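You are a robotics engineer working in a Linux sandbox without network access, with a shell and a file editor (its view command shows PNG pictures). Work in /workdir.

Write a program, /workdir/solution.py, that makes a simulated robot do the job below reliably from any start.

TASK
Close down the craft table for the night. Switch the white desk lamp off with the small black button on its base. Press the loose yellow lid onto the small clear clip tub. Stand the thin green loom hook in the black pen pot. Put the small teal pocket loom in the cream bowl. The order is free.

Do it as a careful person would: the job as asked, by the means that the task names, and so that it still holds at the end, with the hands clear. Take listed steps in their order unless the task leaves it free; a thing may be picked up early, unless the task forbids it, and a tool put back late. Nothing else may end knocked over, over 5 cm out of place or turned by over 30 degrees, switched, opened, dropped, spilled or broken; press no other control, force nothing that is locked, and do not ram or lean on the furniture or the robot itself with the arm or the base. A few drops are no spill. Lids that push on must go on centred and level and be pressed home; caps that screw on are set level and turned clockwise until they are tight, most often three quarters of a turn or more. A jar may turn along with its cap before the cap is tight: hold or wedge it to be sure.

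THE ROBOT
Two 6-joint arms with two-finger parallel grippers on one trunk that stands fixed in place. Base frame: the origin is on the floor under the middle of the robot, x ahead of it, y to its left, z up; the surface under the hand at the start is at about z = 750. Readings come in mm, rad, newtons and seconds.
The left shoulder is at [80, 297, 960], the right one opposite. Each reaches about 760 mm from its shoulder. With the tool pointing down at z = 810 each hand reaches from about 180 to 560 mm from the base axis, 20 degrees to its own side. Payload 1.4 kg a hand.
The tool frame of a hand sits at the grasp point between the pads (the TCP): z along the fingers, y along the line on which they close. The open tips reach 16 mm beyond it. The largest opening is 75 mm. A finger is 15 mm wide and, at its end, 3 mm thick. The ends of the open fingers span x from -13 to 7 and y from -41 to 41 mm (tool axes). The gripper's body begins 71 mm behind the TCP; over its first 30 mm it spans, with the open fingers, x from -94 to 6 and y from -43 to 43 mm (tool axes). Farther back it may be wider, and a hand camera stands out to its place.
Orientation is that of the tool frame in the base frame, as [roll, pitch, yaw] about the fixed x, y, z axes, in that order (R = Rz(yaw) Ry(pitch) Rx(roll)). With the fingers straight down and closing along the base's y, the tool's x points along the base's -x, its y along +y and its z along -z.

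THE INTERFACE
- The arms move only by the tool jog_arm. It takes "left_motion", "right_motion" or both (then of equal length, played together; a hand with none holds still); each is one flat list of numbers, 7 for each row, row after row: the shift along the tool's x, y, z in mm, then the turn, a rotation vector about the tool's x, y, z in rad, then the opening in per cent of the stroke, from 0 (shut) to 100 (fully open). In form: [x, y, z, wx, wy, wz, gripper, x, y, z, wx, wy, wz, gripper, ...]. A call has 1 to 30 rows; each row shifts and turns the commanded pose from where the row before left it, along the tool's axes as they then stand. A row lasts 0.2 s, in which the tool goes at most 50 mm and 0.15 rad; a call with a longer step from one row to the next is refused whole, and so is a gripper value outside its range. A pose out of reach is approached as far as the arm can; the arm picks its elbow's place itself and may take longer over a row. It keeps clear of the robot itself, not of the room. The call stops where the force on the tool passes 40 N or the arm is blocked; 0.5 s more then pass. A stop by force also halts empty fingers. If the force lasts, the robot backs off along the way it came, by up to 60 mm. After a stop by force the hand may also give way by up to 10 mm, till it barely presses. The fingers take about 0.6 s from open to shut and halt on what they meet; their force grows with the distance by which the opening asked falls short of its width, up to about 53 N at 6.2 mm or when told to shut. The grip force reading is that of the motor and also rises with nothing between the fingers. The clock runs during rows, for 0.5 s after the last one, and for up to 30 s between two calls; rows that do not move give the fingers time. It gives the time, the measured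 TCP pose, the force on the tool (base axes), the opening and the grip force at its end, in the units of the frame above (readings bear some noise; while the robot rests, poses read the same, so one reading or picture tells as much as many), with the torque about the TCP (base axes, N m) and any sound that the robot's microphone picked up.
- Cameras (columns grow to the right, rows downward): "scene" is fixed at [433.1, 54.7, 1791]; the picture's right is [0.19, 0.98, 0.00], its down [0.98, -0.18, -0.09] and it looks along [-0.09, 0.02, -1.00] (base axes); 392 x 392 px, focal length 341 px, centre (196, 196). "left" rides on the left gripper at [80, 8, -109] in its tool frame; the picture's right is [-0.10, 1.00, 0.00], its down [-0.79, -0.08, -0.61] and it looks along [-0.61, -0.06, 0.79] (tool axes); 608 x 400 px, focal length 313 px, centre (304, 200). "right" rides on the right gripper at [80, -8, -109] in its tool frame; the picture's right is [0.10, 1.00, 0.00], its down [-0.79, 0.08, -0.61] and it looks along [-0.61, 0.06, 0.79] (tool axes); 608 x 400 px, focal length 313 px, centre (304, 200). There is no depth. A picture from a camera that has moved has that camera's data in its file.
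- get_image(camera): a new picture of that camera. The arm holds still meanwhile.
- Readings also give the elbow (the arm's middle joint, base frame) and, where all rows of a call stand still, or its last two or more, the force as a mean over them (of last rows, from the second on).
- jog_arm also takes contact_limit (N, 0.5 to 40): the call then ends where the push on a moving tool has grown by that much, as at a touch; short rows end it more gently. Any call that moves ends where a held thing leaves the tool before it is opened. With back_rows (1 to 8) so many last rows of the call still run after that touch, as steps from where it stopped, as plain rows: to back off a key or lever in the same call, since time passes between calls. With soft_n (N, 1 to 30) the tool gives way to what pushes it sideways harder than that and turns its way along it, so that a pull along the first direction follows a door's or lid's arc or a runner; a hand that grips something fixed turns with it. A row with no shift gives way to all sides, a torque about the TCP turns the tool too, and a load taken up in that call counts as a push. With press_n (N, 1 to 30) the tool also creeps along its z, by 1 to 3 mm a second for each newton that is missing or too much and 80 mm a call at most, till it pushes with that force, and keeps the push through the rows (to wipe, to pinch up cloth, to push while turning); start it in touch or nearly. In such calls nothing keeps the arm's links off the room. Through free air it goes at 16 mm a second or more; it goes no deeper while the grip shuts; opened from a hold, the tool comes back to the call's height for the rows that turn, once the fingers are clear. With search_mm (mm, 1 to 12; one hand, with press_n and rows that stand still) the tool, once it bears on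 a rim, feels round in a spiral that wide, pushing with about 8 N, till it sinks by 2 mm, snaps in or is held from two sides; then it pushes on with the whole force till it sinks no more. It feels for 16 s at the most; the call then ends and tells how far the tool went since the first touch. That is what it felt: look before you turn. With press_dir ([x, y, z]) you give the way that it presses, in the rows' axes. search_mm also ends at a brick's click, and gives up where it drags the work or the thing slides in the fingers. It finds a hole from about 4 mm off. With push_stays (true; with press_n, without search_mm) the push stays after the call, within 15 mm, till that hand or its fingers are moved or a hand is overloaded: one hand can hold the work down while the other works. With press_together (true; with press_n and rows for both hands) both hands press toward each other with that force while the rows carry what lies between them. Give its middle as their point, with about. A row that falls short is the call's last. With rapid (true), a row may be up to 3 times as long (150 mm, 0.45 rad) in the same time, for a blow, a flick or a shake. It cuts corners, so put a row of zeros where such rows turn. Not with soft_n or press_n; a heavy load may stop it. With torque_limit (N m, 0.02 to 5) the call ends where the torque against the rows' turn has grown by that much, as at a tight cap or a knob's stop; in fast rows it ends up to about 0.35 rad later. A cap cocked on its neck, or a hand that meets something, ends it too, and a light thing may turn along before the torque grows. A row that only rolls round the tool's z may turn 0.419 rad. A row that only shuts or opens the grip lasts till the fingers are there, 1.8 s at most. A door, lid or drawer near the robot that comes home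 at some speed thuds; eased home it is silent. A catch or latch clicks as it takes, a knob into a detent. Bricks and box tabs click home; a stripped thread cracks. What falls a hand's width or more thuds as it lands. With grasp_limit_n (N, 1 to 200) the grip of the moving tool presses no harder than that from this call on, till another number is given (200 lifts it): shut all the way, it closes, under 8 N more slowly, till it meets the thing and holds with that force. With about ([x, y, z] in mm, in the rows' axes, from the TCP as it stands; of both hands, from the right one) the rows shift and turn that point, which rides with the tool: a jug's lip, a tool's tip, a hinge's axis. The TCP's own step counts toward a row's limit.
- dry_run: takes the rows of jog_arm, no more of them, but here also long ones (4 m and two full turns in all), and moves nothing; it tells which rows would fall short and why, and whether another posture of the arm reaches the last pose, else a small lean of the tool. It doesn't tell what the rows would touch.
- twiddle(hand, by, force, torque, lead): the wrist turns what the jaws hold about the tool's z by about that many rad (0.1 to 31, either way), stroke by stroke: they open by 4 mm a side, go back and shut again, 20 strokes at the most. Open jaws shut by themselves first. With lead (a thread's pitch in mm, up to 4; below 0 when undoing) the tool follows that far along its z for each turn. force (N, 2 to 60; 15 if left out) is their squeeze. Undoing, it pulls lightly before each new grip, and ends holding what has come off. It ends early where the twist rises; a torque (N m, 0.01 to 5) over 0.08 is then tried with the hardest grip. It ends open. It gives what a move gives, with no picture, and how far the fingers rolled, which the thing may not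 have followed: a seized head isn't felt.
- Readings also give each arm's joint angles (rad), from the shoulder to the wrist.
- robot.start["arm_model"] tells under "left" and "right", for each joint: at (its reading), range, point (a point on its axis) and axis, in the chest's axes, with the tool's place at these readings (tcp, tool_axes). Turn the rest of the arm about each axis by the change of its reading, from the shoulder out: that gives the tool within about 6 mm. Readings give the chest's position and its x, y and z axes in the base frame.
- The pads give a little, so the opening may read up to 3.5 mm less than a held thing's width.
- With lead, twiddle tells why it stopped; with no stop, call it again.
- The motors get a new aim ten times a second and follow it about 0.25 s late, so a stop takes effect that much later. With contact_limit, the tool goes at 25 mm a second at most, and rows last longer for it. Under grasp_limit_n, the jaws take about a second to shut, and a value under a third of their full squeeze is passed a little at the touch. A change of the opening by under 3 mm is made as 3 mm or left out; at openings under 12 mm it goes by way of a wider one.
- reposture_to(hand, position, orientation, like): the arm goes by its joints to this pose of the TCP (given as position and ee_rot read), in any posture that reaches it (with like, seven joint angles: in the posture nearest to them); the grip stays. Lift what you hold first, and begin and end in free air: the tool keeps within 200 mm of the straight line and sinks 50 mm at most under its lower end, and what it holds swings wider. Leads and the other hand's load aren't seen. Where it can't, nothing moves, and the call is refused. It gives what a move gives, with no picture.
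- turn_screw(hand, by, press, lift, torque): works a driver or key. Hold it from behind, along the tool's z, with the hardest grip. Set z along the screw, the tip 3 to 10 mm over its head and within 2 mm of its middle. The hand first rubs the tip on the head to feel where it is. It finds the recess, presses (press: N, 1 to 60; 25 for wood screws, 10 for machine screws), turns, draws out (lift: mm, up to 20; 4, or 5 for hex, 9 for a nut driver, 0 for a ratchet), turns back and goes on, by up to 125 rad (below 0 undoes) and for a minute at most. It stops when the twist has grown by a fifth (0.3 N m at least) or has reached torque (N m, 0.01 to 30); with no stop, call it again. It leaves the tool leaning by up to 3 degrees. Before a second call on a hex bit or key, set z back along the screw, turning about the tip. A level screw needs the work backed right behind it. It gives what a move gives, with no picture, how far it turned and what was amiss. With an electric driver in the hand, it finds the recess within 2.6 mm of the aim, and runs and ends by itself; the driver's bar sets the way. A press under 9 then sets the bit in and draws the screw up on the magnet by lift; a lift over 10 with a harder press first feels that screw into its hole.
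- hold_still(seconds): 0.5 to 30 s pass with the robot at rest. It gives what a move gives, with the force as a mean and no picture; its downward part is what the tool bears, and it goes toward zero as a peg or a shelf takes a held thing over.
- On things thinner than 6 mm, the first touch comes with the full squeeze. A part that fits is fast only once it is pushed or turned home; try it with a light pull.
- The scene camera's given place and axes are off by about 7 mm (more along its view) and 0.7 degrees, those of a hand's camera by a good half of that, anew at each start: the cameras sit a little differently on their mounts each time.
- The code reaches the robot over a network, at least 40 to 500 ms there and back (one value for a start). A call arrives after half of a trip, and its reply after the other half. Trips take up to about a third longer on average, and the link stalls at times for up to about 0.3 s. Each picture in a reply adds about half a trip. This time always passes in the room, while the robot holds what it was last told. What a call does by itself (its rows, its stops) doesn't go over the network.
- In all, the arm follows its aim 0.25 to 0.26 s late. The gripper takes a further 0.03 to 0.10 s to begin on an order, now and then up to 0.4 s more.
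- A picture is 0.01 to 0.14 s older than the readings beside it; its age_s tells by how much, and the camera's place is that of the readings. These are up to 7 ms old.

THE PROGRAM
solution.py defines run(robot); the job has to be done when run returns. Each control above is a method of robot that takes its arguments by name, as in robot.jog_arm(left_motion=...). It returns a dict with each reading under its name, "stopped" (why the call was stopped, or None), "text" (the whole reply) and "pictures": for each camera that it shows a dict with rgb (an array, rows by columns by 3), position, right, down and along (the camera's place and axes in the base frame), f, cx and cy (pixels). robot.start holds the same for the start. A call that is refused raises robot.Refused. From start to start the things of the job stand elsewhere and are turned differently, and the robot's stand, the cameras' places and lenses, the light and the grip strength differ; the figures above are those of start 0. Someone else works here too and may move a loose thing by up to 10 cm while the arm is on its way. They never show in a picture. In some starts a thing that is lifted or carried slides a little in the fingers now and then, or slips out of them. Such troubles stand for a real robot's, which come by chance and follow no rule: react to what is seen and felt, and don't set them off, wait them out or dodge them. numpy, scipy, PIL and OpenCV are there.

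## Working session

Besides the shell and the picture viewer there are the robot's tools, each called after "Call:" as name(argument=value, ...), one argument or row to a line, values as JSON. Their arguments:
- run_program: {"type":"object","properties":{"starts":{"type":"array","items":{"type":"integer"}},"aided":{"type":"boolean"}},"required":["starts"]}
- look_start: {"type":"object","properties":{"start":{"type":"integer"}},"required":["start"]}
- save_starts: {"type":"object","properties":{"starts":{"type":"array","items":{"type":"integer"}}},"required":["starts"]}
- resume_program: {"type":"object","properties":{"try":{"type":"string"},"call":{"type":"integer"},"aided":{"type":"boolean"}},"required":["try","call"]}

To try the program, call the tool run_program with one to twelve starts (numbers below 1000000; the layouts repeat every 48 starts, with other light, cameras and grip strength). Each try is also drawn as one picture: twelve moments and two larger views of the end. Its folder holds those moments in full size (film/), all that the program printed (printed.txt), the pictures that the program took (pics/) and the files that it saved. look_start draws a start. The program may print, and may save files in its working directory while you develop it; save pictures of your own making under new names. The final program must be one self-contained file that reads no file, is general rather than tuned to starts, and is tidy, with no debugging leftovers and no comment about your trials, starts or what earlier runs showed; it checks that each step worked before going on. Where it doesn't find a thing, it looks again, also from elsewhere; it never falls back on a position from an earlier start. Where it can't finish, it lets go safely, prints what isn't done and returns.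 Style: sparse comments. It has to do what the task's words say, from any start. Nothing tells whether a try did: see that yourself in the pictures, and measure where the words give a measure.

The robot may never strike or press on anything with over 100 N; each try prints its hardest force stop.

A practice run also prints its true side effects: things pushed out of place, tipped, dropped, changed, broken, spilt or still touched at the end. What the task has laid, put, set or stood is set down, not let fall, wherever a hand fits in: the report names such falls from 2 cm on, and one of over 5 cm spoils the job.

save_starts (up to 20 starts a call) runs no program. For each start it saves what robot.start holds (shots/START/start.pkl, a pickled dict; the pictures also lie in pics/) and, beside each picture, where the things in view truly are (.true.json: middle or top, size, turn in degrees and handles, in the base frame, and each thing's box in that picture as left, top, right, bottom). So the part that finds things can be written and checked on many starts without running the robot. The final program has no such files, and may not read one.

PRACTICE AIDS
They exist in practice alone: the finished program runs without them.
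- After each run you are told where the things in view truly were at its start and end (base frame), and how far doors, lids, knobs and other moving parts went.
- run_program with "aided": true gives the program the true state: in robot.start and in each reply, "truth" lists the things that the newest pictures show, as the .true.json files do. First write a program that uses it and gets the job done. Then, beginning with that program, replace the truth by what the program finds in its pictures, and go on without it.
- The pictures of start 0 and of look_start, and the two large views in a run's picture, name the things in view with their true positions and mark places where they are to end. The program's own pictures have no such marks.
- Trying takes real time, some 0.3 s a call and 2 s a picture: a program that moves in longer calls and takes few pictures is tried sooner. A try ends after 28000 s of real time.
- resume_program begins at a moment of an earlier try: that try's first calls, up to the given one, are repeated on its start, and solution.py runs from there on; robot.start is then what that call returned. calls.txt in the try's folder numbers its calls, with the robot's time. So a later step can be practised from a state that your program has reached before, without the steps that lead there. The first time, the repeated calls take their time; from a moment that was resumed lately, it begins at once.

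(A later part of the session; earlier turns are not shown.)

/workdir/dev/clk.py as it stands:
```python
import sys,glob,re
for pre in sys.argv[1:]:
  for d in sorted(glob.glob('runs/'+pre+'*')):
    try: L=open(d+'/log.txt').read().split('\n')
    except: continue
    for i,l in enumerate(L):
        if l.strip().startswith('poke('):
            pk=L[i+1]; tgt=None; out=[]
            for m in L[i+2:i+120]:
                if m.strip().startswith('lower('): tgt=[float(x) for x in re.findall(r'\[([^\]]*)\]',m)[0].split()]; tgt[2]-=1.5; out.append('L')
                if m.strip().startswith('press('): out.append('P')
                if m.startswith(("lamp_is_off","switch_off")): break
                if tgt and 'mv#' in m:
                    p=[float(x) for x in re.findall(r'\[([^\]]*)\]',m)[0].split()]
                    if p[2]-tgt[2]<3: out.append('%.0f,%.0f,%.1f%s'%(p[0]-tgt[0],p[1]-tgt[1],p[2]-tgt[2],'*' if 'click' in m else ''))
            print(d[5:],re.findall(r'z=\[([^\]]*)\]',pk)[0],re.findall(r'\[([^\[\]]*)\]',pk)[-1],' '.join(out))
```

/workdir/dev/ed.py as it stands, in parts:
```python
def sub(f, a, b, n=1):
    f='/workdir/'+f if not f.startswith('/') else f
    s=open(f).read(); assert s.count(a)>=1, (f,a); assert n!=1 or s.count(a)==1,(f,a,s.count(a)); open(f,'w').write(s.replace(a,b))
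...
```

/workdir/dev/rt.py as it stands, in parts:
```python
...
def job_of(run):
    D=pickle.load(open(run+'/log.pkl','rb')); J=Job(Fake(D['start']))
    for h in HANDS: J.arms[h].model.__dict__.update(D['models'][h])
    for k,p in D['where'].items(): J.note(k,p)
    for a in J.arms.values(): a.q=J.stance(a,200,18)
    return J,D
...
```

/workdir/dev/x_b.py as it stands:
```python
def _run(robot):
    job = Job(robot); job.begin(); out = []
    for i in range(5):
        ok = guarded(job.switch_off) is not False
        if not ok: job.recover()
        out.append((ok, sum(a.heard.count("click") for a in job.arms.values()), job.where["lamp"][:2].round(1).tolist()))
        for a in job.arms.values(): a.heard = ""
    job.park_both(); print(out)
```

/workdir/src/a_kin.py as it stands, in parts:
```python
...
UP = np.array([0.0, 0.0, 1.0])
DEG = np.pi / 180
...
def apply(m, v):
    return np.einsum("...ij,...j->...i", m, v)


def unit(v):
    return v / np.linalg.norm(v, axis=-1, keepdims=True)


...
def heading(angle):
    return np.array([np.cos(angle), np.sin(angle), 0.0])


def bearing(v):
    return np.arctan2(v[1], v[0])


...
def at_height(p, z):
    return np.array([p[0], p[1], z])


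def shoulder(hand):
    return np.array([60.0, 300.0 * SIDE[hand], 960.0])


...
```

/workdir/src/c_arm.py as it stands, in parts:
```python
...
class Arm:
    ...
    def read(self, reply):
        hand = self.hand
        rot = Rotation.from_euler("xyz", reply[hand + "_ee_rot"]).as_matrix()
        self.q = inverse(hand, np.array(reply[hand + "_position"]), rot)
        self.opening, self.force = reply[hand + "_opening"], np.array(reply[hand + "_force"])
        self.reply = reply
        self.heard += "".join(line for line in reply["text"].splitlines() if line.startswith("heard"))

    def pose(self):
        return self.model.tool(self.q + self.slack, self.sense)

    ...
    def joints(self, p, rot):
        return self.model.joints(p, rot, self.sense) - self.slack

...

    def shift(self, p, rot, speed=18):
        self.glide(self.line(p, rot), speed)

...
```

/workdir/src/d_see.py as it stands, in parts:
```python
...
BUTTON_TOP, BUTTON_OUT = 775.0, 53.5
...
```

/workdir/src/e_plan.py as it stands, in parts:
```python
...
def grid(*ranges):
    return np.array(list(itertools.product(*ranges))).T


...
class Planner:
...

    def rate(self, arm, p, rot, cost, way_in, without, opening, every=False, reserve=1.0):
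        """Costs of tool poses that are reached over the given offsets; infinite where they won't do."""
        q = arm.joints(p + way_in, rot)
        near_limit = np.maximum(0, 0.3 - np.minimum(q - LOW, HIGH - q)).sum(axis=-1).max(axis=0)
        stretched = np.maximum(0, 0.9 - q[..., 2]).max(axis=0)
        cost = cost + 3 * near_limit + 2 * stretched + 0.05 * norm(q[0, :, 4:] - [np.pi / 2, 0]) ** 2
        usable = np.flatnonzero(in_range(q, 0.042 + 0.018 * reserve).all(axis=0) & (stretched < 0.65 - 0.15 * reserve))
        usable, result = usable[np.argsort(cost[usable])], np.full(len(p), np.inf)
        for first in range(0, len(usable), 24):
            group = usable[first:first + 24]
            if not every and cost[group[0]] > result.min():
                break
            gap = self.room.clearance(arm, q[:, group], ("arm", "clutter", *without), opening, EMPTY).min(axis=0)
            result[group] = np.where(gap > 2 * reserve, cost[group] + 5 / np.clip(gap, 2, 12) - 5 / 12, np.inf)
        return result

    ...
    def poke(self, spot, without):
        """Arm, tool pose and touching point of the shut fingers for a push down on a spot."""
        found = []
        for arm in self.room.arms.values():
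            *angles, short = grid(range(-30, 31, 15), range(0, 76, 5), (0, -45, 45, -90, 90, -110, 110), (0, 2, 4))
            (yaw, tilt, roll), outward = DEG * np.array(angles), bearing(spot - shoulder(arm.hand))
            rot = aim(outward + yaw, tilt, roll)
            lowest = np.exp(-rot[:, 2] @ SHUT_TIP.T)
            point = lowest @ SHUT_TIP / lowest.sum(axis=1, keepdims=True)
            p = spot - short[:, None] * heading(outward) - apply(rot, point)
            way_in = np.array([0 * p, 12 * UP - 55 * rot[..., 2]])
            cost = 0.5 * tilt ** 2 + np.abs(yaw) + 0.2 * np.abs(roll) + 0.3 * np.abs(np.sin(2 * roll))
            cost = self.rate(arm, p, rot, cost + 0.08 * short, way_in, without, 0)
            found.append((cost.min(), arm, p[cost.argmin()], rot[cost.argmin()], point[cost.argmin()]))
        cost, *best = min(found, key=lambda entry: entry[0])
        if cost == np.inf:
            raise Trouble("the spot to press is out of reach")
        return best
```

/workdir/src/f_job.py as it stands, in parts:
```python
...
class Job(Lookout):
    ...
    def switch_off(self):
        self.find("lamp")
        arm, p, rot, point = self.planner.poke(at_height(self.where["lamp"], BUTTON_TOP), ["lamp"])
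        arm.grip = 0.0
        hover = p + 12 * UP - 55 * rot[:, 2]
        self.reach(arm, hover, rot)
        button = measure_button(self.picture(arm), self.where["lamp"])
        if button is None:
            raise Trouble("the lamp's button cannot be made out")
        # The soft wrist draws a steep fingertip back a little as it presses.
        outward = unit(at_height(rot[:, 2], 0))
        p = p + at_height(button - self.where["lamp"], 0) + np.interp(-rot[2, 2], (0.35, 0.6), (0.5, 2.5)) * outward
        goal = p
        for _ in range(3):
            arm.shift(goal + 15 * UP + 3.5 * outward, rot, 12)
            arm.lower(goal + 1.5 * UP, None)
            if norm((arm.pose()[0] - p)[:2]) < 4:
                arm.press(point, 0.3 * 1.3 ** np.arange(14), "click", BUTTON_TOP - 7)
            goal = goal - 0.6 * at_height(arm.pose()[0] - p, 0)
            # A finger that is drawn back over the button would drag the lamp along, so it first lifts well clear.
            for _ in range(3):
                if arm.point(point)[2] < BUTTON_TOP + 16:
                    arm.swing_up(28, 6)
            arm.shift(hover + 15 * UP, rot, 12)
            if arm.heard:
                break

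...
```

```bash
cd /workdir; export OPENBLAS_NUM_THREADS=1; cat dev/ld.py dev/rt.py; grep -n -i "button" src/d_see.py; grep -h -A1 "poke(" runs/032_start163/log.txt runs/033_start163/log.txt runs/033_start259/log.txt runs/033_start67/log.txt runs/032_start115/log.txt runs/032_start211/log.txt | grep "=>" | cut -c1-150; python dev/clk.py 033_start67 033_start259 | cut -c1-260
```

```text
import sys,pickle,time,glob,os
for f in sorted(glob.glob('/workdir/src/[a-f]_*.py')): exec(compile(open(f).read(),f,'exec'))
sys.path.insert(0,'/workdir/dev');from mont import mont
np.set_printoptions(precision=1,suppress=True,linewidth=190)
def load(run):
    D=pickle.load(open(run+'/log.pkl','rb'));S=Survey(D['start'])
    for h in HANDS: S.models[h].__dict__.update(D['models'][h])
    for d in D['views']:
        v=View.__new__(View);v.__dict__.update(d);S.views.append(v)
    S.ties=D['ties'];return S,D
RUNS=['runs/008_start%d'%s for s in (0,4,7,9,17,18,19,22,24,33)]
def crop(v,p,half=70,k=2,gamma=1):
    c=v.project(p);im=cv2.getRectSubPix(v.rgb,(2*half,2*half),tuple(map(float,c)));im=(255*(im/255.)**gamma).astype(np.uint8)
    return cv2.resize(im[...,::-1],None,fx=k,fy=k,interpolation=cv2.INTER_CUBIC)
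def pics(run):
    D=pickle.load(open(run+'/log.pkl','rb'));V=[]
    for d in D['views']:
        v=View.__new__(View);v.__dict__.update(d);V.append(v)
    return V,D
def sheet(V,idx,sc=.6,cols=4,gamma=.75,out='dev/m.png'):
    ims=[]
    for i in idx:
        im=cv2.resize((255*(V[i].rgb/255.)**gamma).astype(np.uint8)[...,::-1].copy(),None,fx=sc,fy=sc,interpolation=cv2.INTER_AREA);cv2.putText(im,str(i),(3,16),0,.6,(0,0,255),2);ims.append(im)
    cv2.imwrite(out,mont(ims,cols))
exec(open('dev/ld.py').read())
class Fake:
    def __init__(s,st): s.start=st
def job_of(run):
    D=pickle.load(open(run+'/log.pkl','rb')); J=Job(Fake(D['start']))
    for h in HANDS: J.arms[h].model.__dict__.update(D['models'][h])
    for k,p in D['where'].items(): J.note(k,p)
    for a in J.arms.values(): a.q=J.stance(a,200,18)
    return J,D
if __name__=='__main__':
  rng=np.random.default_rng(1); res=[]
  for run in sys.argv[1:]:
    J,D=job_of('runs/'+run); arm=J.arms['left']
    Q=[v['q'] for v in D['views'][16:] if v['hand']=='left' and not len(v['load'])]+[arm.q]
    Q=[q for q in Q if J.room.clearance(arm,q[None])[0]>2]
    for a,b in itertools.combinations(Q,2):
        arm.q=a; t=time.time()
        try:
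            r=J.room.route(arm,b); P=forward('left',np.concatenate([np.linspace(x,y,10) for x,y in zip(r,r[1:])]))[0]
            res.append((len(r),time.time()-t,norm(np.diff(P,axis=0)).sum()-norm(P[0]-P[-1])))
        except Trouble: res.append((0,time.time()-t,0))
  res=np.array(res); print(np.bincount(res[:,0].astype(int)),'time mean %.2f max %.1f'%(res[:,1].mean(),res[:,1].max()),'detour',np.percentile(res[res[:,0]>2,2],[50,90,100]))
9:BUTTON_TOP, BUTTON_OUT = 775.0, 53.5
21:          "button": np.r_[circle(7.0, -5, 20), circle(7.0, -0.7, 20), circle(6.2, 0, 20)]}
247:    """The button's place and the heading from it to the middle of the lamp's base."""
252:    spots = blur(mean_map(views, dark_spot, box, 1, BUTTON_TOP - 2), 4)
254:    spots[np.abs(np.hypot(*(np.indices(spots.shape) - 70)) - BUTTON_OUT) > 9] = 0
255:    button = peaks(spots, box, 1, 1, 5)[0]
256:    return np.r_[button[:2], bearing(base - button)] if button[2] > 0.15 else None
259:def measure_button(view, near):
261:    spots = view.on_plane(centres, BUTTON_TOP - 2)[:, :2]
263:        fit = fit_outline(view, labels == label, lambda p: SHAPES["button"] + [*p, BUTTON_TOP], spots[label], np.full(2, 20))
281:    return pose[:2] + {"hook": HOOK_LENGTH / 2, "lamp": BUTTON_OUT}.get(kind, 0) * heading(pose[2])[:2]
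  => [right, [755.99 -15.46 783.17], R(z=[ 0.93  0.11 -0.34]), [ 0.   -2.98 15.7 ]] 0.0s
  => [right, [756.39 -13.14 783.17], R(z=[ 0.93  0.12 -0.34]), [ 0.   -2.98 15.7 ]] 0.0s
  => [right, [757.14 -13.18 783.17], R(z=[ 0.93  0.12 -0.34]), [ 0.   -2.98 15.7 ]] 0.0s
  => [right, [756.65 -12.87 783.17], R(z=[ 0.93  0.12 -0.34]), [ 0.   -2.98 15.7 ]] 0.0s
  => [right, [756.64 -12.88 783.17], R(z=[ 0.93  0.12 -0.34]), [ 0.   -2.98 15.7 ]] 0.0s
  => [right, [760.55 -14.66 783.17], R(z=[ 0.93  0.11 -0.34]), [ 0.   -2.98 15.7 ]] 0.0s
  => [right, [761.73 -13.76 783.17], R(z=[ 0.93  0.11 -0.34]), [ 0.   -2.98 15.7 ]] 0.0s
  => [right, [759.27 -15.15 783.17], R(z=[ 0.93  0.11 -0.34]), [ 0.   -2.98 15.7 ]] 0.0s
  => [right, [758.06 -13.61 783.17], R(z=[ 0.93  0.12 -0.34]), [ 0.   -2.98 15.7 ]] 0.0s
  => [right, [758.3  -13.5  783.17], R(z=[ 0.93  0.12 -0.34]), [ 0.   -2.98 15.7 ]] 0.0s
  => [right, [758.36 -13.45 783.17], R(z=[ 0.93  0.12 -0.34]), [ 0.   -2.98 15.7 ]] 0.0s
  => [right, [758.27 -13.54 783.17], R(z=[ 0.93  0.12 -0.34]), [ 0.   -2.98 15.7 ]] 0.0s
  => [right, [758.45 -15.16 783.17], R(z=[ 0.93  0.11 -0.34]), [ 0.   -2.98 15.7 ]] 0.0s
  => [right, [757.34 -13.33 783.17], R(z=[ 0.93  0.12 -0.34]), [ 0.   -2.98 15.7 ]] 0.0s
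  => [right, [756.48 -14.11 783.17], R(z=[ 0.93  0.12 -0.34]), [ 0.   -2.98 15.7 ]] 0.0s
  => [right, [757.69 -13.72 783.17], R(z=[ 0.93  0.12 -0.34]), [ 0.   -2.98 15.7 ]] 0.0s
  => [right, [757.27 -13.47 783.17], R(z=[ 0.93  0.12 -0.34]), [ 0.   -2.98 15.7 ]] 0.0s
  => [right, [757.3  -14.55 783.17], R(z=[ 0.93  0.11 -0.34]), [ 0.   -2.98 15.7 ]] 0.0s
  => [right, [755.63 -13.37 783.17], R(z=[ 0.93  0.12 -0.34]), [ 0.   -2.98 15.7 ]] 0.0s
  => [right, [756.1  -13.3  783.17], R(z=[ 0.93  0.12 -0.34]), [ 0.   -2.98 15.7 ]] 0.0s
  => [right, [757.16 -12.34 783.17], R(z=[ 0.93  0.12 -0.34]), [ 0.   -2.98 15.7 ]] 0.0s
  => [right, [755.63 -13.05 783.17], R(z=[ 0.93  0.12 -0.34]), [ 0.   -2.98 15.7 ]] 0.0s
033_start67  0.93  0.11 -0.34  0.   -2.98 15.7  L -0,-1,2.3 -0,-0,1.3 P -1,1,1.3 -1,1,0.9 -1,0,-1.1 -1,0,-1.3 -1,1,-1.3 -1,-0,-1.6* -1,0,-1.1
033_start67  0.93  0.12 -0.34  0.   -2.98 15.7  
033_start67  0.93  0.12 -0.34  0.   -2.98 15.7  L -1,-0,2.2 0,-0,0.6 P -0,-0,-0.4 -0,-0,-0.3 -1,-1,-1.8 -1,-0,-1.6 -1,-1,-1.6 -1,-0,-2.2 -1,-0,-2.9* -0,-0,-1.2
033_start67  0.93  0.12 -0.34  0.   -2.98 15.7  L -0,-1,2.6 -1,0,2.0 P -1,-0,0.8 -1,-1,-0.5 -1,-1,-1.6 -1,-0,-1.2 -1,-0,-1.1 -2,-0,-2.1 -2,-1,-1.8* -1,0,-0.4
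033_start67  0.93  0.12 -0.34  0.   -2.98 15.7  L -1,0,1.2 P -1,-0,-0.5 -1,-1,-0.8 -1,-1,-1.1 -1,-2,-1.4 -1,-2,-1.1 -0,-2,-1.8 -0,-2,-2.0* 0,-2,-0.4
033_start259  0.93  0.11 -0.34  0.   -2.98 15.7  L 0,1,1.8 P -1,0,0.4* -1,1,-1.1 -3,1,2.7
```

```bash
cd /workdir; cat src/d_see.py
```

```text
# ---------------------------------------------------------------- finding things

HUES = {"lid": (19, 36), "loom": (74, 96), "hook": (46, 68)}
# Round things: radius and height of the bright line at the rim, and how well it must show.
RIMS = {"tub": (28.4, 779.0, 0.33), "bowl": (50.7, 786.0, 0.42), "lamp": (82.0, 765.0, 0.2)}
TABLE_BOX = np.array([100.0, -640, 960, 600])
HOOK_LENGTH, HOOK_RADIUS = 128.0, 3.3
BUTTON_TOP, BUTTON_OUT = 775.0, 53.5
POT_FLOOR, MARKER_TOP, PENCIL_TOP, PENCILS_APART = 754.0, 889.0, 925.0, 86.0


def circle(radius, z, count=48):
    angles = np.linspace(0, 2 * np.pi, count, endpoint=False)
    return np.c_[radius * np.cos(angles), radius * np.sin(angles), np.full(count, z)]


SHAPES = {"lid": np.r_[circle(31.8, 0.9), circle(32.1, 7.7), circle(31.3, 8.8)],
          "loom": np.concatenate([circle(r, z, 12) + [x, y, 0] for x in (-26.4, 26.4) for y in (-12.5, 12.5)
                                  for r, z in ((4.2, 2.5), (4.2, 5.9), (3.0, 7.4))]),
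          "button": np.r_[circle(7.0, -5, 20), circle(7.0, -0.7, 20), circle(6.2, 0, 20)]}


def hued(view, kind, leeway=0):
    """Saturation wherever the picture has a thing's hue."""
    hue, saturation, value = cv2.split(cv2.cvtColor(cv2.GaussianBlur(view.rgb, (0, 0), 0.6), cv2.COLOR_RGB2HSV))
    low, high = HUES[kind]
    return saturation * ((hue >= low - leeway) & (hue <= high + leeway) & (value > 25) & (view.free > 0))


def reddish(view):
    r, g, b = np.moveaxis(blur(view.rgb, 0.6), 2, 0)
    return np.clip(10 * (r - g - 1.5 * np.abs(g - b)) / (r + 15) - 0.5, 0, 1)


def darkish(view):
    gray = view.rgb.mean(axis=2)
    return np.clip(1.6 - 2 * gray / np.median(gray[view.free > 0]), 0, 1)


def gaudy(view):
    return np.ptp(view.rgb, axis=2) > 0.3 * view.rgb.max(axis=2) + 8


def coloured(view, kind):
    """Masks of the patches that have a thing's colour, with their sheen and glare, largest first."""
    saturation, green = hued(view, kind), view.rgb[..., 1]
    _, labels, stats, _ = cv2.connectedComponentsWithStats((saturation > 50).astype(np.uint8))
    for label in 1 + np.argsort(-stats[1:, 4])[:5]:
        patch = labels == label
        level = np.percentile(saturation[patch], 70)
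        if stats[label, 4] >= 30 and level > 68:
            patch &= saturation > 0.5 * level
            corners = cv2.convexHull(np.argwhere(patch)[:, ::-1].astype(np.int32))
            hull = cv2.fillConvexPoly(np.zeros_like(view.free), corners, 1) & view.free
            near = cv2.dilate(hull, np.ones((13, 13), np.uint8)) > 0
            sheen = near & (hued(view, kind, 6) > max(0.33 * level, 50)) & (green > 1.15 * np.median(green[patch]))
            yield patch | sheen | (hull > 0) & (green > 235)


def table_top(view, box, places):
    """Where a top view has the colour that prevails between these places on the table."""
    soft = blur(view.rgb, 1.0)
    colour = soft / (soft.sum(axis=2, keepdims=True) + 30)
    between = [at_height(a + t * (b - a), TABLE) for a, b in itertools.combinations(places, 2) for t in (0.3, 0.5, 0.7)]
    usual = np.median(sample(colour, view.project(np.array(between))), axis=0)
    apart, valid, _ = view.from_above(norm(colour - usual), box, 1.0)
    return valid & (apart < 0.04)


def uncut(view, width):
    return cv2.erode(view.free, np.ones((width, width), np.uint8), borderValue=0, borderType=cv2.BORDER_CONSTANT) > 0


def rim_points(view, patch):
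    """The patch's outline, less the parts where something cuts it off."""
    hull = cv2.convexHull(np.argwhere(patch)[:, ::-1].astype(np.int32))
    outline = max(cv2.findContours(patch.astype(np.uint8), cv2.RETR_EXTERNAL, cv2.CHAIN_APPROX_NONE)[0], key=len)[:, 0]
    outline = outline[uncut(view, 5)[outline[:, 1], outline[:, 0]]].astype(float)
    return outline[beyond(outline, hull[:, 0].astype(float)) > -2.5] if len(hull) > 2 else outline[:0]


def beyond(pixels, corners):
    """How far each pixel lies outside the convex hull of corners."""
    hull = corners[cv2.convexHull(corners.astype(np.float32), returnPoints=False)[:, 0]]
    normals = unit((np.roll(hull, -1, axis=0) - hull) @ [[0, -1], [1, 0]] + 1e-12)
    return (pixels @ normals.T - (hull * normals).sum(axis=1)).max(axis=1)


def fit_outline(view, patch, shape, guess, spread):
    """The parameters at which the solid shape(parameters) looks like the patch, with a weight; or None."""
    points = rim_points(view, patch)
    if len(points) < 20:
        return None

    def misfit(x):
        return np.r_[beyond(points, view.project(shape(guess + x[1:] * spread))) - 0.2 * x[0], x]

    fit = least_squares(misfit, np.zeros(len(guess) + 1), loss="soft_l1", f_scale=0.7, max_nfev=30)
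    found = guess + fit.x[1:] * spread
    hull = cv2.convexHull(np.round(np.clip(view.project(shape(found)), -3000, 3000)).astype(np.int32))
    seen = cv2.fillConvexPoly(np.zeros_like(view.free), hull, 1) & view.free > 0
    area = max(cv2.contourArea(hull), 1)
    share, overlap = seen.sum() / area, (seen & patch).sum() / (seen | patch).sum()
    error = np.percentile(np.abs(fit.fun[:len(points)]), 70)
    good = overlap > 0.7 and share > 0.3 and error < 0.6 + 0.012 * np.sqrt(area) and abs(fit.x[0]) < 8
    return (found, min(share, 1) ** 3 * area) if good else None


def spot_flat(view, kind, z=TABLE):
    """Sightings (x, y, heading, weight) of the lid or the loom lying at height z."""
    for patch in coloured(view, kind):
        spots = view.on_plane(np.argwhere(patch)[:, ::-1], z + 6)[:, :2]
        (x, y), (a, b), angle = cv2.minAreaRect(spots.astype(np.float32))
        if not 25 < max(a, b) < 110 or min(a, b) < 15:
            continue
        angle = angle * DEG + (a < b) * np.pi / 2
        fits = [fit_outline(view, patch, lambda p: SHAPES[kind] @ turn(2, p[2]).T + [p[0], p[1], z],
                            np.array([x, y, angle + extra]), np.array([30, 30, 1.0 * (kind == "loom")]))
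                for extra in ([0, np.pi / 2] if kind == "loom" and max(a, b) < 58 else [0])]
        yield from ([*fit[0], fit[1]] for fit in fits if fit)


def rods(view, origin, normal):
    """Green rods as they would lie in a plane: their two ends, the thick one first, and which are cut off."""
    clear, chroma = uncut(view, 7), np.ptp(view.rgb, axis=2) / (view.rgb.max(axis=2) + 10.0)
    for patch in coloured(view, "hook"):
        rays = view.rays(np.argwhere(patch)[:, ::-1])
        if np.abs(unit(rays) @ normal).min() < 0.25:
            continue
        points = view.place + rays * ((origin - view.place) @ normal / (rays @ normal))[:, None]
        weight = chroma[patch] * norm(points - view.place) ** 2
        middle = np.average(points, axis=0, weights=weight)
        axes = np.linalg.svd((points - middle) * np.sqrt(weight)[:, None], full_matrices=False)[2]
        along, across = axes[:2] @ (points - middle).T
        low, high = along.min(), along.max()
        if 35 < high - low < HOOK_LENGTH + 12 and 0.9 < across.std() < 4.5:
            thick_first = weight[along < low + 0.2 * (high - low)].sum() > weight[along > high - 0.2 * (high - low)].sum()
            cut = np.array([not clear[patch][end].all() for end in (along < low + 4, along > high - 4)])
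            order = [0, 1] if thick_first else [1, 0]
            yield (middle + np.outer([low, high], axes[0]))[order], cut[order]


def spot_hook(view, near=None):
    """Sightings (x, y, heading, weight) of the hook's butt; its last known pose helps where only a part shows."""
    for ends, cut in rods(view, (TABLE + HOOK_RADIUS) * UP, UP):
        length = norm(ends[1] - ends[0])
        if cut.any() or length < HOOK_LENGTH - 28:
            if near is None:
                continue
            if (ends[1] - ends[0]) @ heading(near[2]) < 0:
                ends, cut = ends[::-1], cut[::-1]
            way, known = unit(ends[1] - ends[0]), at_height(near, ends[0, 2])
            if cut[0] or norm(ends[0] - known) > 10:
                ends[0] += way * min((known - ends[0]) @ way, 0)
            if norm(ends[0] - known) > 10 or way @ heading(near[2]) < 0.98:
                continue
        yield [*ends[0, :2], bearing(ends[1] - ends[0]), (length * view.f / norm(ends[0] - view.place)) ** 2]


def consensus(sightings, period):
    """The mean of the best attested group of sightings, as (x, y, heading)."""
    if not sightings:
        return None
    sightings = np.array(sightings)
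    close = cdist(sightings[:, :2], sightings[:, :2]) < 12
    group = sightings[close[(close @ sightings[:, 3] ** 0.25).argmax()]]
    mean = np.sum(group[:, 3] * np.exp(2j * np.pi * group[:, 2] / period))
    return np.r_[np.average(group[:, :2], axis=0, weights=group[:, 3]), np.angle(mean) * period / (2 * np.pi)]


def correlate(image, kernel):
    return cv2.filter2D(image.astype(np.float32), -1, kernel.astype(np.float32), borderType=cv2.BORDER_CONSTANT)


def mean_map(views, feature, box, step, z):
    """Top view of a feature of the pictures, averaged over those that see each place."""
    total, weight = 0, 0
    for view in views:
        flat, valid, depth = view.from_above(feature(view).astype(np.float32), box, step, z)
        valid &= depth < 600
        total, weight = total + flat * valid, weight + valid
    return total / (weight + 0.3)


def ring_map(views, kind, box, step):
    """For each place in the box, how well a bright ring of the thing's size shows around it (1 at best)."""
    radius, z, _ = RIMS[kind]
    span = np.arange(-int(radius / step) - 4, int(radius / step) + 5)
    x, y = np.meshgrid(span, span)
    band = np.exp(-0.5 * ((np.hypot(x, y) - radius / step) / 0.8) ** 2)
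    band, double = band / band.sum(), 2 * np.arctan2(y, x)
    total, weight = 0, 0
    for view in views:
        width = np.clip((view.place[2] - z) / view.f * 1.1, 0.7 * step, 3)
        flat, valid, depth = view.from_above(np.log(blur(view.rgb.mean(axis=2), 0.5) + 15), box, step, z)
        flat = blur(flat, width / step)
        xx, xy, yy = (cv2.Sobel(flat, -1, i, 2 - i) * (width / step) ** 2 / 4 for i in (2, 1, 0))
        valid = cv2.erode((valid & (depth < 620)).astype(np.uint8), np.ones((5, 5), np.uint8))
        strength = valid / (np.sqrt(xx ** 2 + 2 * xy ** 2 + yy ** 2) + 0.004)
        score = -(correlate(0.25 * (xx + yy) * strength, band)
                  + correlate(0.75 * (xx - yy) * strength, band * np.cos(double))
                  + correlate(1.5 * xy * strength, band * np.sin(double)))
        trust = (300 / np.maximum(depth, 150)) ** 2
        total, weight = total + trust * score, weight + trust * correlate(valid, band)
    return total / (weight + 0.35) * np.clip(1 - 2 * blur(mean_map(views, gaudy, box, step, z), 10 / step), 0, 1) ** (kind == "tub")


def peaks(image, box, step, count, apart):
    """The highest tops of a top view, as (x, y, height)."""
    rest, found = image[1:-1, 1:-1].copy(), []
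    for _ in range(count):
        j, i = np.array(np.unravel_index(rest.argmax(), rest.shape)) + 1
        shift = np.clip([vertex(*image[j, i - 1:i + 2]), vertex(*image[j - 1:j + 2, i])], -1, 1)
        found.append(np.r_[box[:2] + step * (shift + [i, j]), image[j, i]])
        cv2.circle(rest, (int(i - 1), int(j - 1)), int(apart / step), -9, -1)
    return found


def around(p, reach):
    return np.r_[p[:2] - reach, p[:2] + reach]


def measure_ring(views, kind, near):
    box, step = around(near, RIMS[kind][0] + 40), RIMS[kind][0] / 56
    x, y, score = peaks(ring_map(views, kind, box, step), box, step, 1, 5)[0]
    return np.array([x, y, 0.0]) if score > RIMS[kind][2] else None


def measure_pot(views, near):
    """The pot's middle, the red cap of its marker and the erasers of its two pencils, as x, y in a row."""
    box = around(near, 85)
    cap = peaks(blur(mean_map(views, reddish, box, 1, MARKER_TOP - 2), 5), box, 1, 1, 5)[0]
    tips = peaks(blur(mean_map(views, reddish, box, 1, PENCIL_TOP - 4), 2.5), box, 1, 12, 10)
    score, a, b = max(((a[2] * b[2] * np.exp(-((norm(a[:2] - b[:2]) - PENCILS_APART) / 14) ** 2
                                              - ((norm((a + b)[:2] / 2 - cap[:2]) - 16) / 12) ** 2), a, b)
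                       for a, b in itertools.combinations(tips, 2)), key=lambda pair: pair[0])
    return np.r_[(a + b)[:2] / 2, cap[:2], a[:2], b[:2]] if cap[2] > 0.5 and score > 0.15 else None


def dark_spot(view):
    gray = blur(view.rgb.mean(axis=2), 0.6)
    return np.clip(2 - 3 * gray / (cv2.morphologyEx(gray, cv2.MORPH_CLOSE, np.ones((45, 45), np.uint8)) + 1), 0, 1)


def measure_lamp(views, near):
    """The button's place and the heading from it to the middle of the lamp's base."""
    base = measure_ring(views, "lamp", near)
    if base is None:
        return None
    box = around(base, 70)
    spots = blur(mean_map(views, dark_spot, box, 1, BUTTON_TOP - 2), 4)
    spots = spots - blur(spots, 10)
    spots[np.abs(np.hypot(*(np.indices(spots.shape) - 70)) - BUTTON_OUT) > 9] = 0
    button = peaks(spots, box, 1, 1, 5)[0]
    return np.r_[button[:2], bearing(base - button)] if button[2] > 0.15 else None


def measure_button(view, near):
    count, labels, stats, centres = cv2.connectedComponentsWithStats(((dark_spot(view) > 0.5) & (view.free > 0)).astype(np.uint8))
    spots = view.on_plane(centres, BUTTON_TOP - 2)[:, :2]
    for label in np.flatnonzero((norm(spots - near[:2]) < 25) & (stats[:, 4] > 40) & (stats[:, 4] < 2500)):
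        fit = fit_outline(view, labels == label, lambda p: SHAPES["button"] + [*p, BUTTON_TOP], spots[label], np.full(2, 20))
        if fit:
            return np.r_[fit[0], near[2]]
    return None


def measure(views, kind, near, known=None):
    """A thing's pose from pictures of the place near, or None."""
    if kind == "hook":
        return consensus([seen for view in views for seen in spot_hook(view, known)], 2 * np.pi)
    if kind in HUES:
        return consensus([seen for view in views for seen in spot_flat(view, kind)], np.pi)
    if kind == "pot":
        return measure_pot(views, near)
    return measure_lamp(views, near) if kind == "lamp" else measure_ring(views, kind, near)


def middle(kind, pose):
    return pose[:2] + {"hook": HOOK_LENGTH / 2, "lamp": BUTTON_OUT}.get(kind, 0) * heading(pose[2])[:2]


def hints(views, kind, box=TABLE_BOX):
    """Places where a thing may be, the likeliest first."""
    step, first = 1.5, []
    if kind in HUES:
        pose = measure(views, kind, None)
        first = [] if pose is None else [middle(kind, pose)]
        image, least = blur(mean_map(views, lambda view: hued(view, kind) > 80, box, step, TABLE + 6), 12), 0.03
    elif kind == "pot":
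        image = blur(mean_map(views, reddish, box, step, MARKER_TOP - 2), 3) * blur(mean_map(views, darkish, box, step, 800), 10)
        least = 0.15
    else:
        image, least = ring_map(views, kind, box, step), 0.45 * RIMS[kind][2]
    return first + [top[:2] for top in peaks(image, box, step, 3, 50) if top[2] > least]
```

```bash
cd /workdir; export OPENBLAS_NUM_THREADS=1; cat dev/ed.py; cat > /tmp/e.py <<'E'
exec(open('dev/ed.py').read())
sub('src/c_arm.py','''    def shift(self, p, rot, speed=18):''','''    def eased(self, p, rot):
        """This place, drawn in as far as it takes to keep the elbow bent: a straight arm can't be steered."""
        spots = p - np.arange(0, 12, 0.25)[:, None] * unit(at_height(p - shoulder(self.hand), 0))
        return spots[np.argmax(self.joints(spots, rot)[:, 2] > 0.5)]

    def shift(self, p, rot, speed=18):''')
sub('src/e_plan.py','''            *angles, short = grid(range(-30, 31, 15), range(0, 76, 5), (0, -45, 45, -90, 90, -110, 110), (0, 2, 4))
            (yaw, tilt, roll), outward = DEG * np.array(angles), bearing(spot - shoulder(arm.hand))
''','''            yaw, tilt, roll = DEG * grid(range(-30, 31, 15), range(0, 76, 5), (0, -45, 45, -90, 90, -110, 110))
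            outward = bearing(spot - shoulder(arm.hand))
''')
sub('src/e_plan.py','''p = spot - short[:, None] * heading(outward) - apply(rot, point)
            way_in = np.array([0 * p, 12 * UP - 55 * rot[..., 2]])''','''p = spot - apply(rot, point)
            way_in = np.array([0 * p - 3.5 * heading(outward), 12 * UP - 55 * rot[..., 2]])''')
sub('src/e_plan.py','cost + 0.08 * short, way_in','cost, way_in')
sub('src/f_job.py','''        goal = p
        for _ in range(3):
            arm.shift(goal + 15 * UP + 3.5 * outward, rot, 12)
''','''        goal = p = arm.eased(p, rot)
        for _ in range(3):
            arm.shift(arm.eased(goal + 15 * UP + 3.5 * outward, rot), rot, 12)
''')
sub('src/f_job.py','goal = goal - 0.6 * at_height(arm.pose()[0] - p, 0)','goal = arm.eased(goal - 0.6 * at_height(arm.pose()[0] - p, 0), rot)')
E
python /tmp/e.py; ./build.sh dev dev/x_b.py; cat > /tmp/p.py <<'E'
exec(open('dev/rt.py').read().split("if __name__")[0])
for run in ['033_start163','033_start259','032_start163','033_start171','032_start48','031_start126','031_start55','029_start22']:
    J,D=job_of('runs/'+run)
    spot=at_height(J.where['lamp'],BUTTON_TOP)
    try:
        arm,p,rot,pt=J.planner.poke(spot,['lamp'])
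        print(run,spot,arm.hand,p,100*rot[:,2],pt,'q2 %.2f'%arm.joints(p,rot)[2],arm.eased(p,rot)-p)
    except Trouble as e: print(run,spot,e)
E
python /tmp/p.py
```

```text
def sub(f, a, b, n=1):
    f='/workdir/'+f if not f.startswith('/') else f
    s=open(f).read(); assert s.count(a)>=1, (f,a); assert n!=1 or s.count(a)==1,(f,a,s.count(a)); open(f,'w').write(s.replace(a,b))
def cut(f, a, b, new):
    f='/workdir/'+f
    s=open(f).read(); i=s.index(a); j=s.index(b,i+1) if b else len(s); open(f,'w').write(s[:i]+new+s[j:])
033_start163 [774.2 -13.  775. ] right [760.6 -14.7 783.2] [ 93.3  11.3 -34.2] [ 0.  -3.  15.7] q2 0.44 [-1.9 -0.8  0. ]
033_start259 [775.4 -12.1 775. ] right [761.7 -13.8 783.2] [ 93.3  11.3 -34.2] [ 0.  -3.  15.7] q2 0.39 [-2.8 -1.1  0. ]
032_start163 [770.3 -11.2 775. ] right [756.6 -12.9 783.2] [ 93.2  11.7 -34.2] [ 0.  -3.  15.7] q2 0.52 [0. 0. 0.]
033_start171 [786.2 187.1 775. ] left [773.4 189.1 784.3] [ 89.6 -13.9 -42.3] [-0.   3.  15.7] q2 0.86 [0. 0. 0.]
032_start48 [720.3 193.2 775. ] left [713.2 194.3 790.8] [ 75.6 -12.2 -64.3] [ 7.5  0.  15.7] q2 0.97 [0. 0. 0.]
031_start126 [726.2 110.6 775. ] left [716.5 113.4 787.3] [ 73.7 -20.9 -64.3] [ 0.  -2.9 15.7] q2 0.90 [0. 0. 0.]
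031_start55 [ 747.7 -343.3  775. ] right [ 739.2 -342.8  790.1] [ 81.8  -5.1 -57.4] [ 7.5  0.  15.7] q2 0.91 [0. 0. 0.]
029_start22 [716.2 138.8 775. ] left [709.2 140.6 790.8] [ 74.4 -18.3 -64.3] [ 7.5  0.  15.7] q2 0.86 [0. 0. 0.]
```

Call:
run_program(
  starts=[163,259,115,211,307],
  aided=true,
)

```text
start 163: the program ran to its end; ended at 215 s after 137 calls; force stops 0; side effects: none; picture: runs/034_start163/film.png
truly, at the start (base frame, mm): desk lamp switch middle [770.0, -17.0, 772.0], slid to -0.0 (shut 0.0, open 2.0); clip tub middle [471.0, 21.0, 765.0], turned -135.0 degrees; spare loom hook middle [315.0, 170.0, 753.0], turned -1.0 degrees; pocket loom middle [375.0, -166.0, 761.0], turned 83.0 degrees; sorting bowl top [362.0, -341.0, 757.0], turned 94.0 degrees; pencil middle [269.0, -86.0, 839.0], turned 156.0 degrees; pen middle [263.0, -55.0, 825.0], turned -147.0 degrees; marker pen middle [239.0, -89.0, 821.0], turned -160.0 degrees; pencil middle [211.0, -58.0, 839.0], turned -26.0 degrees; pen middle [239.0, -44.0, 825.0], turned -85.0 degrees; pen pot middle [240.0, -72.0, 799.0], turned 93.0 degrees; sorting bowl middle [362.0, -341.0, 769.0], turned 94.0 degrees; lid middle [590.0, 50.0, 755.0], turned -90.0 degrees
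truly, at the end (base frame, mm): desk lamp switch middle [770.0, -17.0, 772.0], slid to -0.0 (shut 0.0, open 2.0); clip tub middle [471.0, 21.0, 765.0], turned -135.0 degrees; spare loom hook middle [315.0, 170.0, 753.0], turned -1.0 degrees; pen pot top [240.0, -72.0, 754.0], turned 93.0 degrees; pocket loom middle [375.0, -166.0, 761.0], turned 83.0 degrees; sorting bowl top [362.0, -341.0, 757.0], turned 94.0 degrees; sorting bowl middle [362.0, -341.0, 769.0], turned 94.0 degrees; pencil middle [269.0, -86.0, 839.0], turned 156.0 degrees; pen middle [216.0, -87.0, 825.0], turned 29.0 degrees; marker pen middle [239.0, -89.0, 821.0], turned -160.0 degrees; pencil middle [211.0, -58.0, 839.0], turned -26.0 degrees; pen middle [263.0, -55.0, 825.0], turned -147.0 degrees; pen pot middle [240.0, -72.0, 799.0], turned 93.0 degrees; pen middle [239.0, -44.0, 825.0], turned -85.0 degrees; band drawer middle [392.0, -120.0, 651.0], slid to 0.0 (shut 0.0, open 280.0); loom hook middle [588.0, -542.0, 753.0], turned 48.0 degrees
truly, parts that move: desk lamp switch slides from 0 (shut) to 2 (open) mm: -0 at the start, -0 to 1.3 on the way, -0 at the end; band drawer slides from 0 (shut) to 280 (open) mm: 0 at the start, 0 to 0 on the way, 0 at the end
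[(True, 1, [773.5, -13.3]), (True, 1, [773.4, -11.5]), (True, 1, [774.0, -11.2]), (True, 1, [774.2, -11.2]), (True, 1, [774.1, -11.7])]

start 259: the program ran to its end; ended at 233 s after 131 calls; force stops 0; side effects: none; picture: runs/034_start259/film.png
truly, at the start (base frame, mm): desk lamp switch middle [770.0, -17.0, 772.0], slid to -0.0 (shut 0.0, open 2.0); clip tub middle [471.0, 21.0, 765.0], turned -135.0 degrees; spare loom hook middle [315.0, 170.0, 753.0], turned -1.0 degrees; pocket loom middle [375.0, -166.0, 761.0], turned 83.0 degrees; sorting bowl top [362.0, -341.0, 757.0], turned 94.0 degrees; pencil middle [269.0, -86.0, 839.0], turned 156.0 degrees; pen middle [216.0, -87.0, 825.0], turned 29.0 degrees; marker pen middle [239.0, -89.0, 821.0], turned -160.0 degrees; pen middle [239.0, -44.0, 825.0], turned -85.0 degrees; pen middle [263.0, -55.0, 825.0], turned -147.0 degrees; pencil middle [211.0, -58.0, 839.0], turned -26.0 degrees; pen pot middle [240.0, -72.0, 799.0], turned 93.0 degrees; sorting bowl middle [362.0, -341.0, 769.0], turned 94.0 degrees; band drawer middle [392.0, -120.0, 651.0], slid to 0.0 (shut 0.0, open 280.0); lid middle [590.0, 50.0, 755.0], turned -90.0 degrees
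truly, at the end (base frame, mm): desk lamp switch middle [770.0, -17.0, 772.0], slid to -0.0 (shut 0.0, open 2.0); clip tub middle [471.0, 21.0, 765.0], turned -135.0 degrees; spare loom hook middle [315.0, 170.0, 753.0], turned -1.0 degrees; pen pot top [240.0, -72.0, 754.0], turned 93.0 degrees; pocket loom middle [375.0, -166.0, 761.0], turned 83.0 degrees; sorting bowl top [362.0, -341.0, 757.0], turned 94.0 degrees; sorting bowl middle [362.0, -341.0, 769.0], turned 94.0 degrees; pencil middle [269.0, -86.0, 839.0], turned 156.0 degrees; pen middle [216.0, -87.0, 825.0], turned 29.0 degrees; marker pen middle [239.0, -89.0, 821.0], turned -160.0 degrees; pencil middle [211.0, -58.0, 839.0], turned -26.0 degrees; pen middle [263.0, -55.0, 825.0], turned -147.0 degrees; pen pot middle [240.0, -72.0, 799.0], turned 93.0 degrees; pen middle [239.0, -44.0, 825.0], turned -85.0 degrees; band drawer middle [392.0, -120.0, 651.0], slid to 0.0 (shut 0.0, open 280.0)
truly, parts that move: desk lamp switch slides from 0 (shut) to 2 (open) mm: -0 at the start, -0 to 1.3 on the way, -0 at the end; band drawer slides from 0 (shut) to 280 (open) mm: 0 at the start, 0 to 0 on the way, 0 at the end
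[(True, 1, [774.4, -12.0]), (True, 1, [773.8, -10.5]), (True, 1, [773.3, -10.9]), (True, 1, [772.2, -10.8]), (True, 1, [772.7, -10.8])]

start 115: the program ran to its end; ended at 220 s after 139 calls; force stops 0; side effects: none; picture: runs/034_start115/film.png
truly, at the start (base frame, mm): desk lamp switch middle [770.0, -17.0, 772.0], slid to -0.0 (shut 0.0, open 2.0); clip tub middle [471.0, 21.0, 765.0], turned -135.0 degrees; spare loom hook middle [315.0, 170.0, 753.0], turned -1.0 degrees; pocket loom middle [375.0, -166.0, 761.0], turned 83.0 degrees; sorting bowl top [362.0, -341.0, 757.0], turned 94.0 degrees; pencil middle [269.0, -86.0, 839.0], turned 156.0 degrees; marker pen middle [239.0, -89.0, 821.0], turned -160.0 degrees; pen middle [263.0, -55.0, 825.0], turned -147.0 degrees; pen middle [239.0, -44.0, 825.0], turned -85.0 degrees; pencil middle [211.0, -58.0, 839.0], turned -26.0 degrees; sorting bowl middle [362.0, -341.0, 769.0], turned 94.0 degrees; pen pot middle [240.0, -72.0, 799.0], turned 93.0 degrees; lid middle [590.0, 50.0, 755.0], turned -90.0 degrees
truly, at the end (base frame, mm): desk lamp switch middle [770.0, -17.0, 772.0], slid to -0.0 (shut 0.0, open 2.0); clip tub middle [471.0, 21.0, 765.0], turned -135.0 degrees; spare loom hook middle [315.0, 170.0, 753.0], turned -1.0 degrees; pen pot top [240.0, -72.0, 754.0], turned 93.0 degrees; pocket loom middle [375.0, -166.0, 761.0], turned 83.0 degrees; sorting bowl top [362.0, -341.0, 757.0], turned 94.0 degrees; sorting bowl middle [362.0, -341.0, 769.0], turned 94.0 degrees; pencil middle [269.0, -86.0, 839.0], turned 156.0 degrees; pen middle [216.0, -87.0, 825.0], turned 29.0 degrees; marker pen middle [239.0, -89.0, 821.0], turned -160.0 degrees; pencil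 middle [211.0, -58.0, 839.0], turned -26.0 degrees; pen middle [263.0, -55.0, 825.0], turned -147.0 degrees; pen pot middle [240.0, -72.0, 799.0], turned 93.0 degrees; pen middle [239.0, -44.0, 825.0], turned -85.0 degrees; band drawer middle [392.0, -120.0, 651.0], slid to 0.0 (shut 0.0, open 280.0); loom hook middle [588.0, -542.0, 753.0], turned 48.0 degrees
truly, parts that move: desk lamp switch slides from 0 (shut) to 2 (open) mm: -0 at the start, -0 to 1.2 on the way, -0 at the end; band drawer slides from 0 (shut) to 280 (open) mm: 0 at the start, 0 to 0 on the way, 0 at the end
[(True, 1, [772.9, -13.4]), (True, 1, [772.6, -11.5]), (True, 1, [772.5, -11.6]), (True, 1, [772.1, -11.7]), (True, 1, [772.2, -11.9])]

start 211: the program ran to its end; ended at 212 s after 128 calls; force stops 0; side effects: none; picture: runs/034_start211/film.png
truly, at the start (base frame, mm): desk lamp switch middle [770.0, -17.0, 772.0], slid to -0.0 (shut 0.0, open 2.0); clip tub middle [471.0, 21.0, 765.0], turned -135.0 degrees; spare loom hook middle [315.0, 170.0, 753.0], turned -1.0 degrees; pen pot top [240.0, -72.0, 754.0], turned 93.0 degrees; pocket loom middle [375.0, -166.0, 761.0], turned 83.0 degrees; sorting bowl top [362.0, -341.0, 757.0], turned 94.0 degrees; pen middle [239.0, -44.0, 825.0], turned -85.0 degrees; pencil middle [211.0, -58.0, 839.0], turned -26.0 degrees; pen middle [263.0, -55.0, 825.0], turned -147.0 degrees; pencil middle [269.0, -86.0, 839.0], turned 156.0 degrees; pen middle [216.0, -87.0, 825.0], turned 29.0 degrees; marker pen middle [239.0, -89.0, 821.0], turned -160.0 degrees; pen pot middle [240.0, -72.0, 799.0], turned 93.0 degrees; sorting bowl middle [362.0, -341.0, 769.0], turned 94.0 degrees; lid middle [590.0, 50.0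, 755.0], turned -90.0 degrees
truly, at the end (base frame, mm): desk lamp switch middle [770.0, -17.0, 772.0], slid to -0.0 (shut 0.0, open 2.0); clip tub middle [471.0, 21.0, 765.0], turned -135.0 degrees; spare loom hook middle [315.0, 170.0, 753.0], turned -1.0 degrees; pen pot top [240.0, -72.0, 754.0], turned 93.0 degrees; pocket loom middle [375.0, -166.0, 761.0], turned 83.0 degrees; sorting bowl top [362.0, -341.0, 757.0], turned 94.0 degrees; sorting bowl middle [362.0, -341.0, 769.0], turned 94.0 degrees; pencil middle [269.0, -86.0, 839.0], turned 156.0 degrees; pen middle [216.0, -87.0, 825.0], turned 29.0 degrees; marker pen middle [239.0, -89.0, 821.0], turned -160.0 degrees; pencil middle [211.0, -58.0, 839.0], turned -26.0 degrees; pen middle [263.0, -55.0, 825.0], turned -147.0 degrees; pen pot middle [240.0, -72.0, 799.0], turned 93.0 degrees; pen middle [239.0, -44.0, 825.0], turned -85.0 degrees; band drawer middle [392.0, -120.0, 651.0], slid to 0.0 (shut 0.0, open 280.0); loom hook middle [588.0, -542.0, 753.0], turned 48.0 degrees
truly, parts that move: desk lamp switch slides from 0 (shut) to 2 (open) mm: -0 at the start, -0 to 1.1 on the way, -0 at the end; band drawer slides from 0 (shut) to 280 (open) mm: 0 at the start, 0 to 0 on the way, 0 at the end
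[(True, 1, [772.0, -13.1]), (True, 1, [772.0, -11.5]), (True, 1, [772.0, -11.4]), (True, 1, [771.2, -11.0]), (True, 1, [771.2, -11.1])]

start 307: the program ran to its end; ended at 139 s after 73 calls; force stops 0; side effects: none; picture: runs/034_start307/film.png
truly, at the start (base frame, mm): desk lamp switch middle [770.0, -17.0, 772.0], slid to -0.0 (shut 0.0, open 2.0); clip tub middle [471.0, 21.0, 765.0], turned -135.0 degrees; spare loom hook middle [315.0, 170.0, 753.0], turned -1.0 degrees; pen pot top [240.0, -72.0, 754.0], turned 93.0 degrees; pocket loom middle [375.0, -166.0, 761.0], turned 83.0 degrees; sorting bowl top [362.0, -341.0, 757.0], turned 94.0 degrees; pencil middle [269.0, -86.0, 839.0], turned 156.0 degrees; pen middle [263.0, -55.0, 825.0], turned -147.0 degrees; marker pen middle [239.0, -89.0, 821.0], turned -160.0 degrees; pen middle [216.0, -87.0, 825.0], turned 29.0 degrees; pencil middle [211.0, -58.0, 839.0], turned -26.0 degrees; pen middle [239.0, -44.0, 825.0], turned -85.0 degrees; pen pot middle [240.0, -72.0, 799.0], turned 93.0 degrees; sorting bowl middle [362.0, -341.0, 769.0], turned 94.0 degrees; band drawer middle [392.0, -120.0, 651.0], slid to 0.0 (shut 0.0, open 280.0); lid middle [590.0, 50.0, 755.0], turned -90.0 degrees
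truly, at the end (base frame, mm): desk lamp switch middle [770.0, -17.0, 772.0], slid to -0.0 (shut 0.0, open 2.0); clip tub middle [471.0, 21.0, 765.0], turned -135.0 degrees; spare loom hook middle [315.0, 170.0, 753.0], turned -1.0 degrees; pen pot top [240.0, -72.0, 754.0], turned 93.0 degrees; pocket loom middle [375.0, -166.0, 761.0], turned 83.0 degrees; sorting bowl top [362.0, -341.0, 757.0], turned 94.0 degrees; sorting bowl middle [362.0, -341.0, 769.0], turned 94.0 degrees; pencil middle [269.0, -86.0, 839.0], turned 156.0 degrees; pen middle [216.0, -87.0, 825.0], turned 29.0 degrees; marker pen middle [239.0, -89.0, 821.0], turned -160.0 degrees; pencil middle [211.0, -58.0, 839.0], turned -26.0 degrees; pen middle [263.0, -55.0, 825.0], turned -147.0 degrees; pen pot middle [240.0, -72.0, 799.0], turned 93.0 degrees; pen middle [239.0, -44.0, 825.0], turned -85.0 degrees; band drawer middle [392.0, -120.0, 651.0], slid to 0.0 (shut 0.0, open 280.0); loom hook middle [588.0, -542.0, 753.0], turned 48.0 degrees
truly, parts that move: desk lamp switch slides from 0 (shut) to 2 (open) mm: -0 at the start, -0 to 1.4 on the way, -0 at the end; band drawer slides from 0 (shut) to 280 (open) mm: 0 at the start, 0 to 0 on the way, 0 at the end
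Setback: the lamp's button cannot be made out.
Setback: the lamp's button cannot be made out.
Setback: the lamp's button cannot be made out.
Setback: the lamp's button cannot be made out.
[(True, 1, [773.2, -12.0]), (False, 0, [772.9, -10.6]), (False, 0, [773.2, -10.6]), (False, 0, [773.3, -10.6]), (False, 0, [772.9, -10.3])]
```

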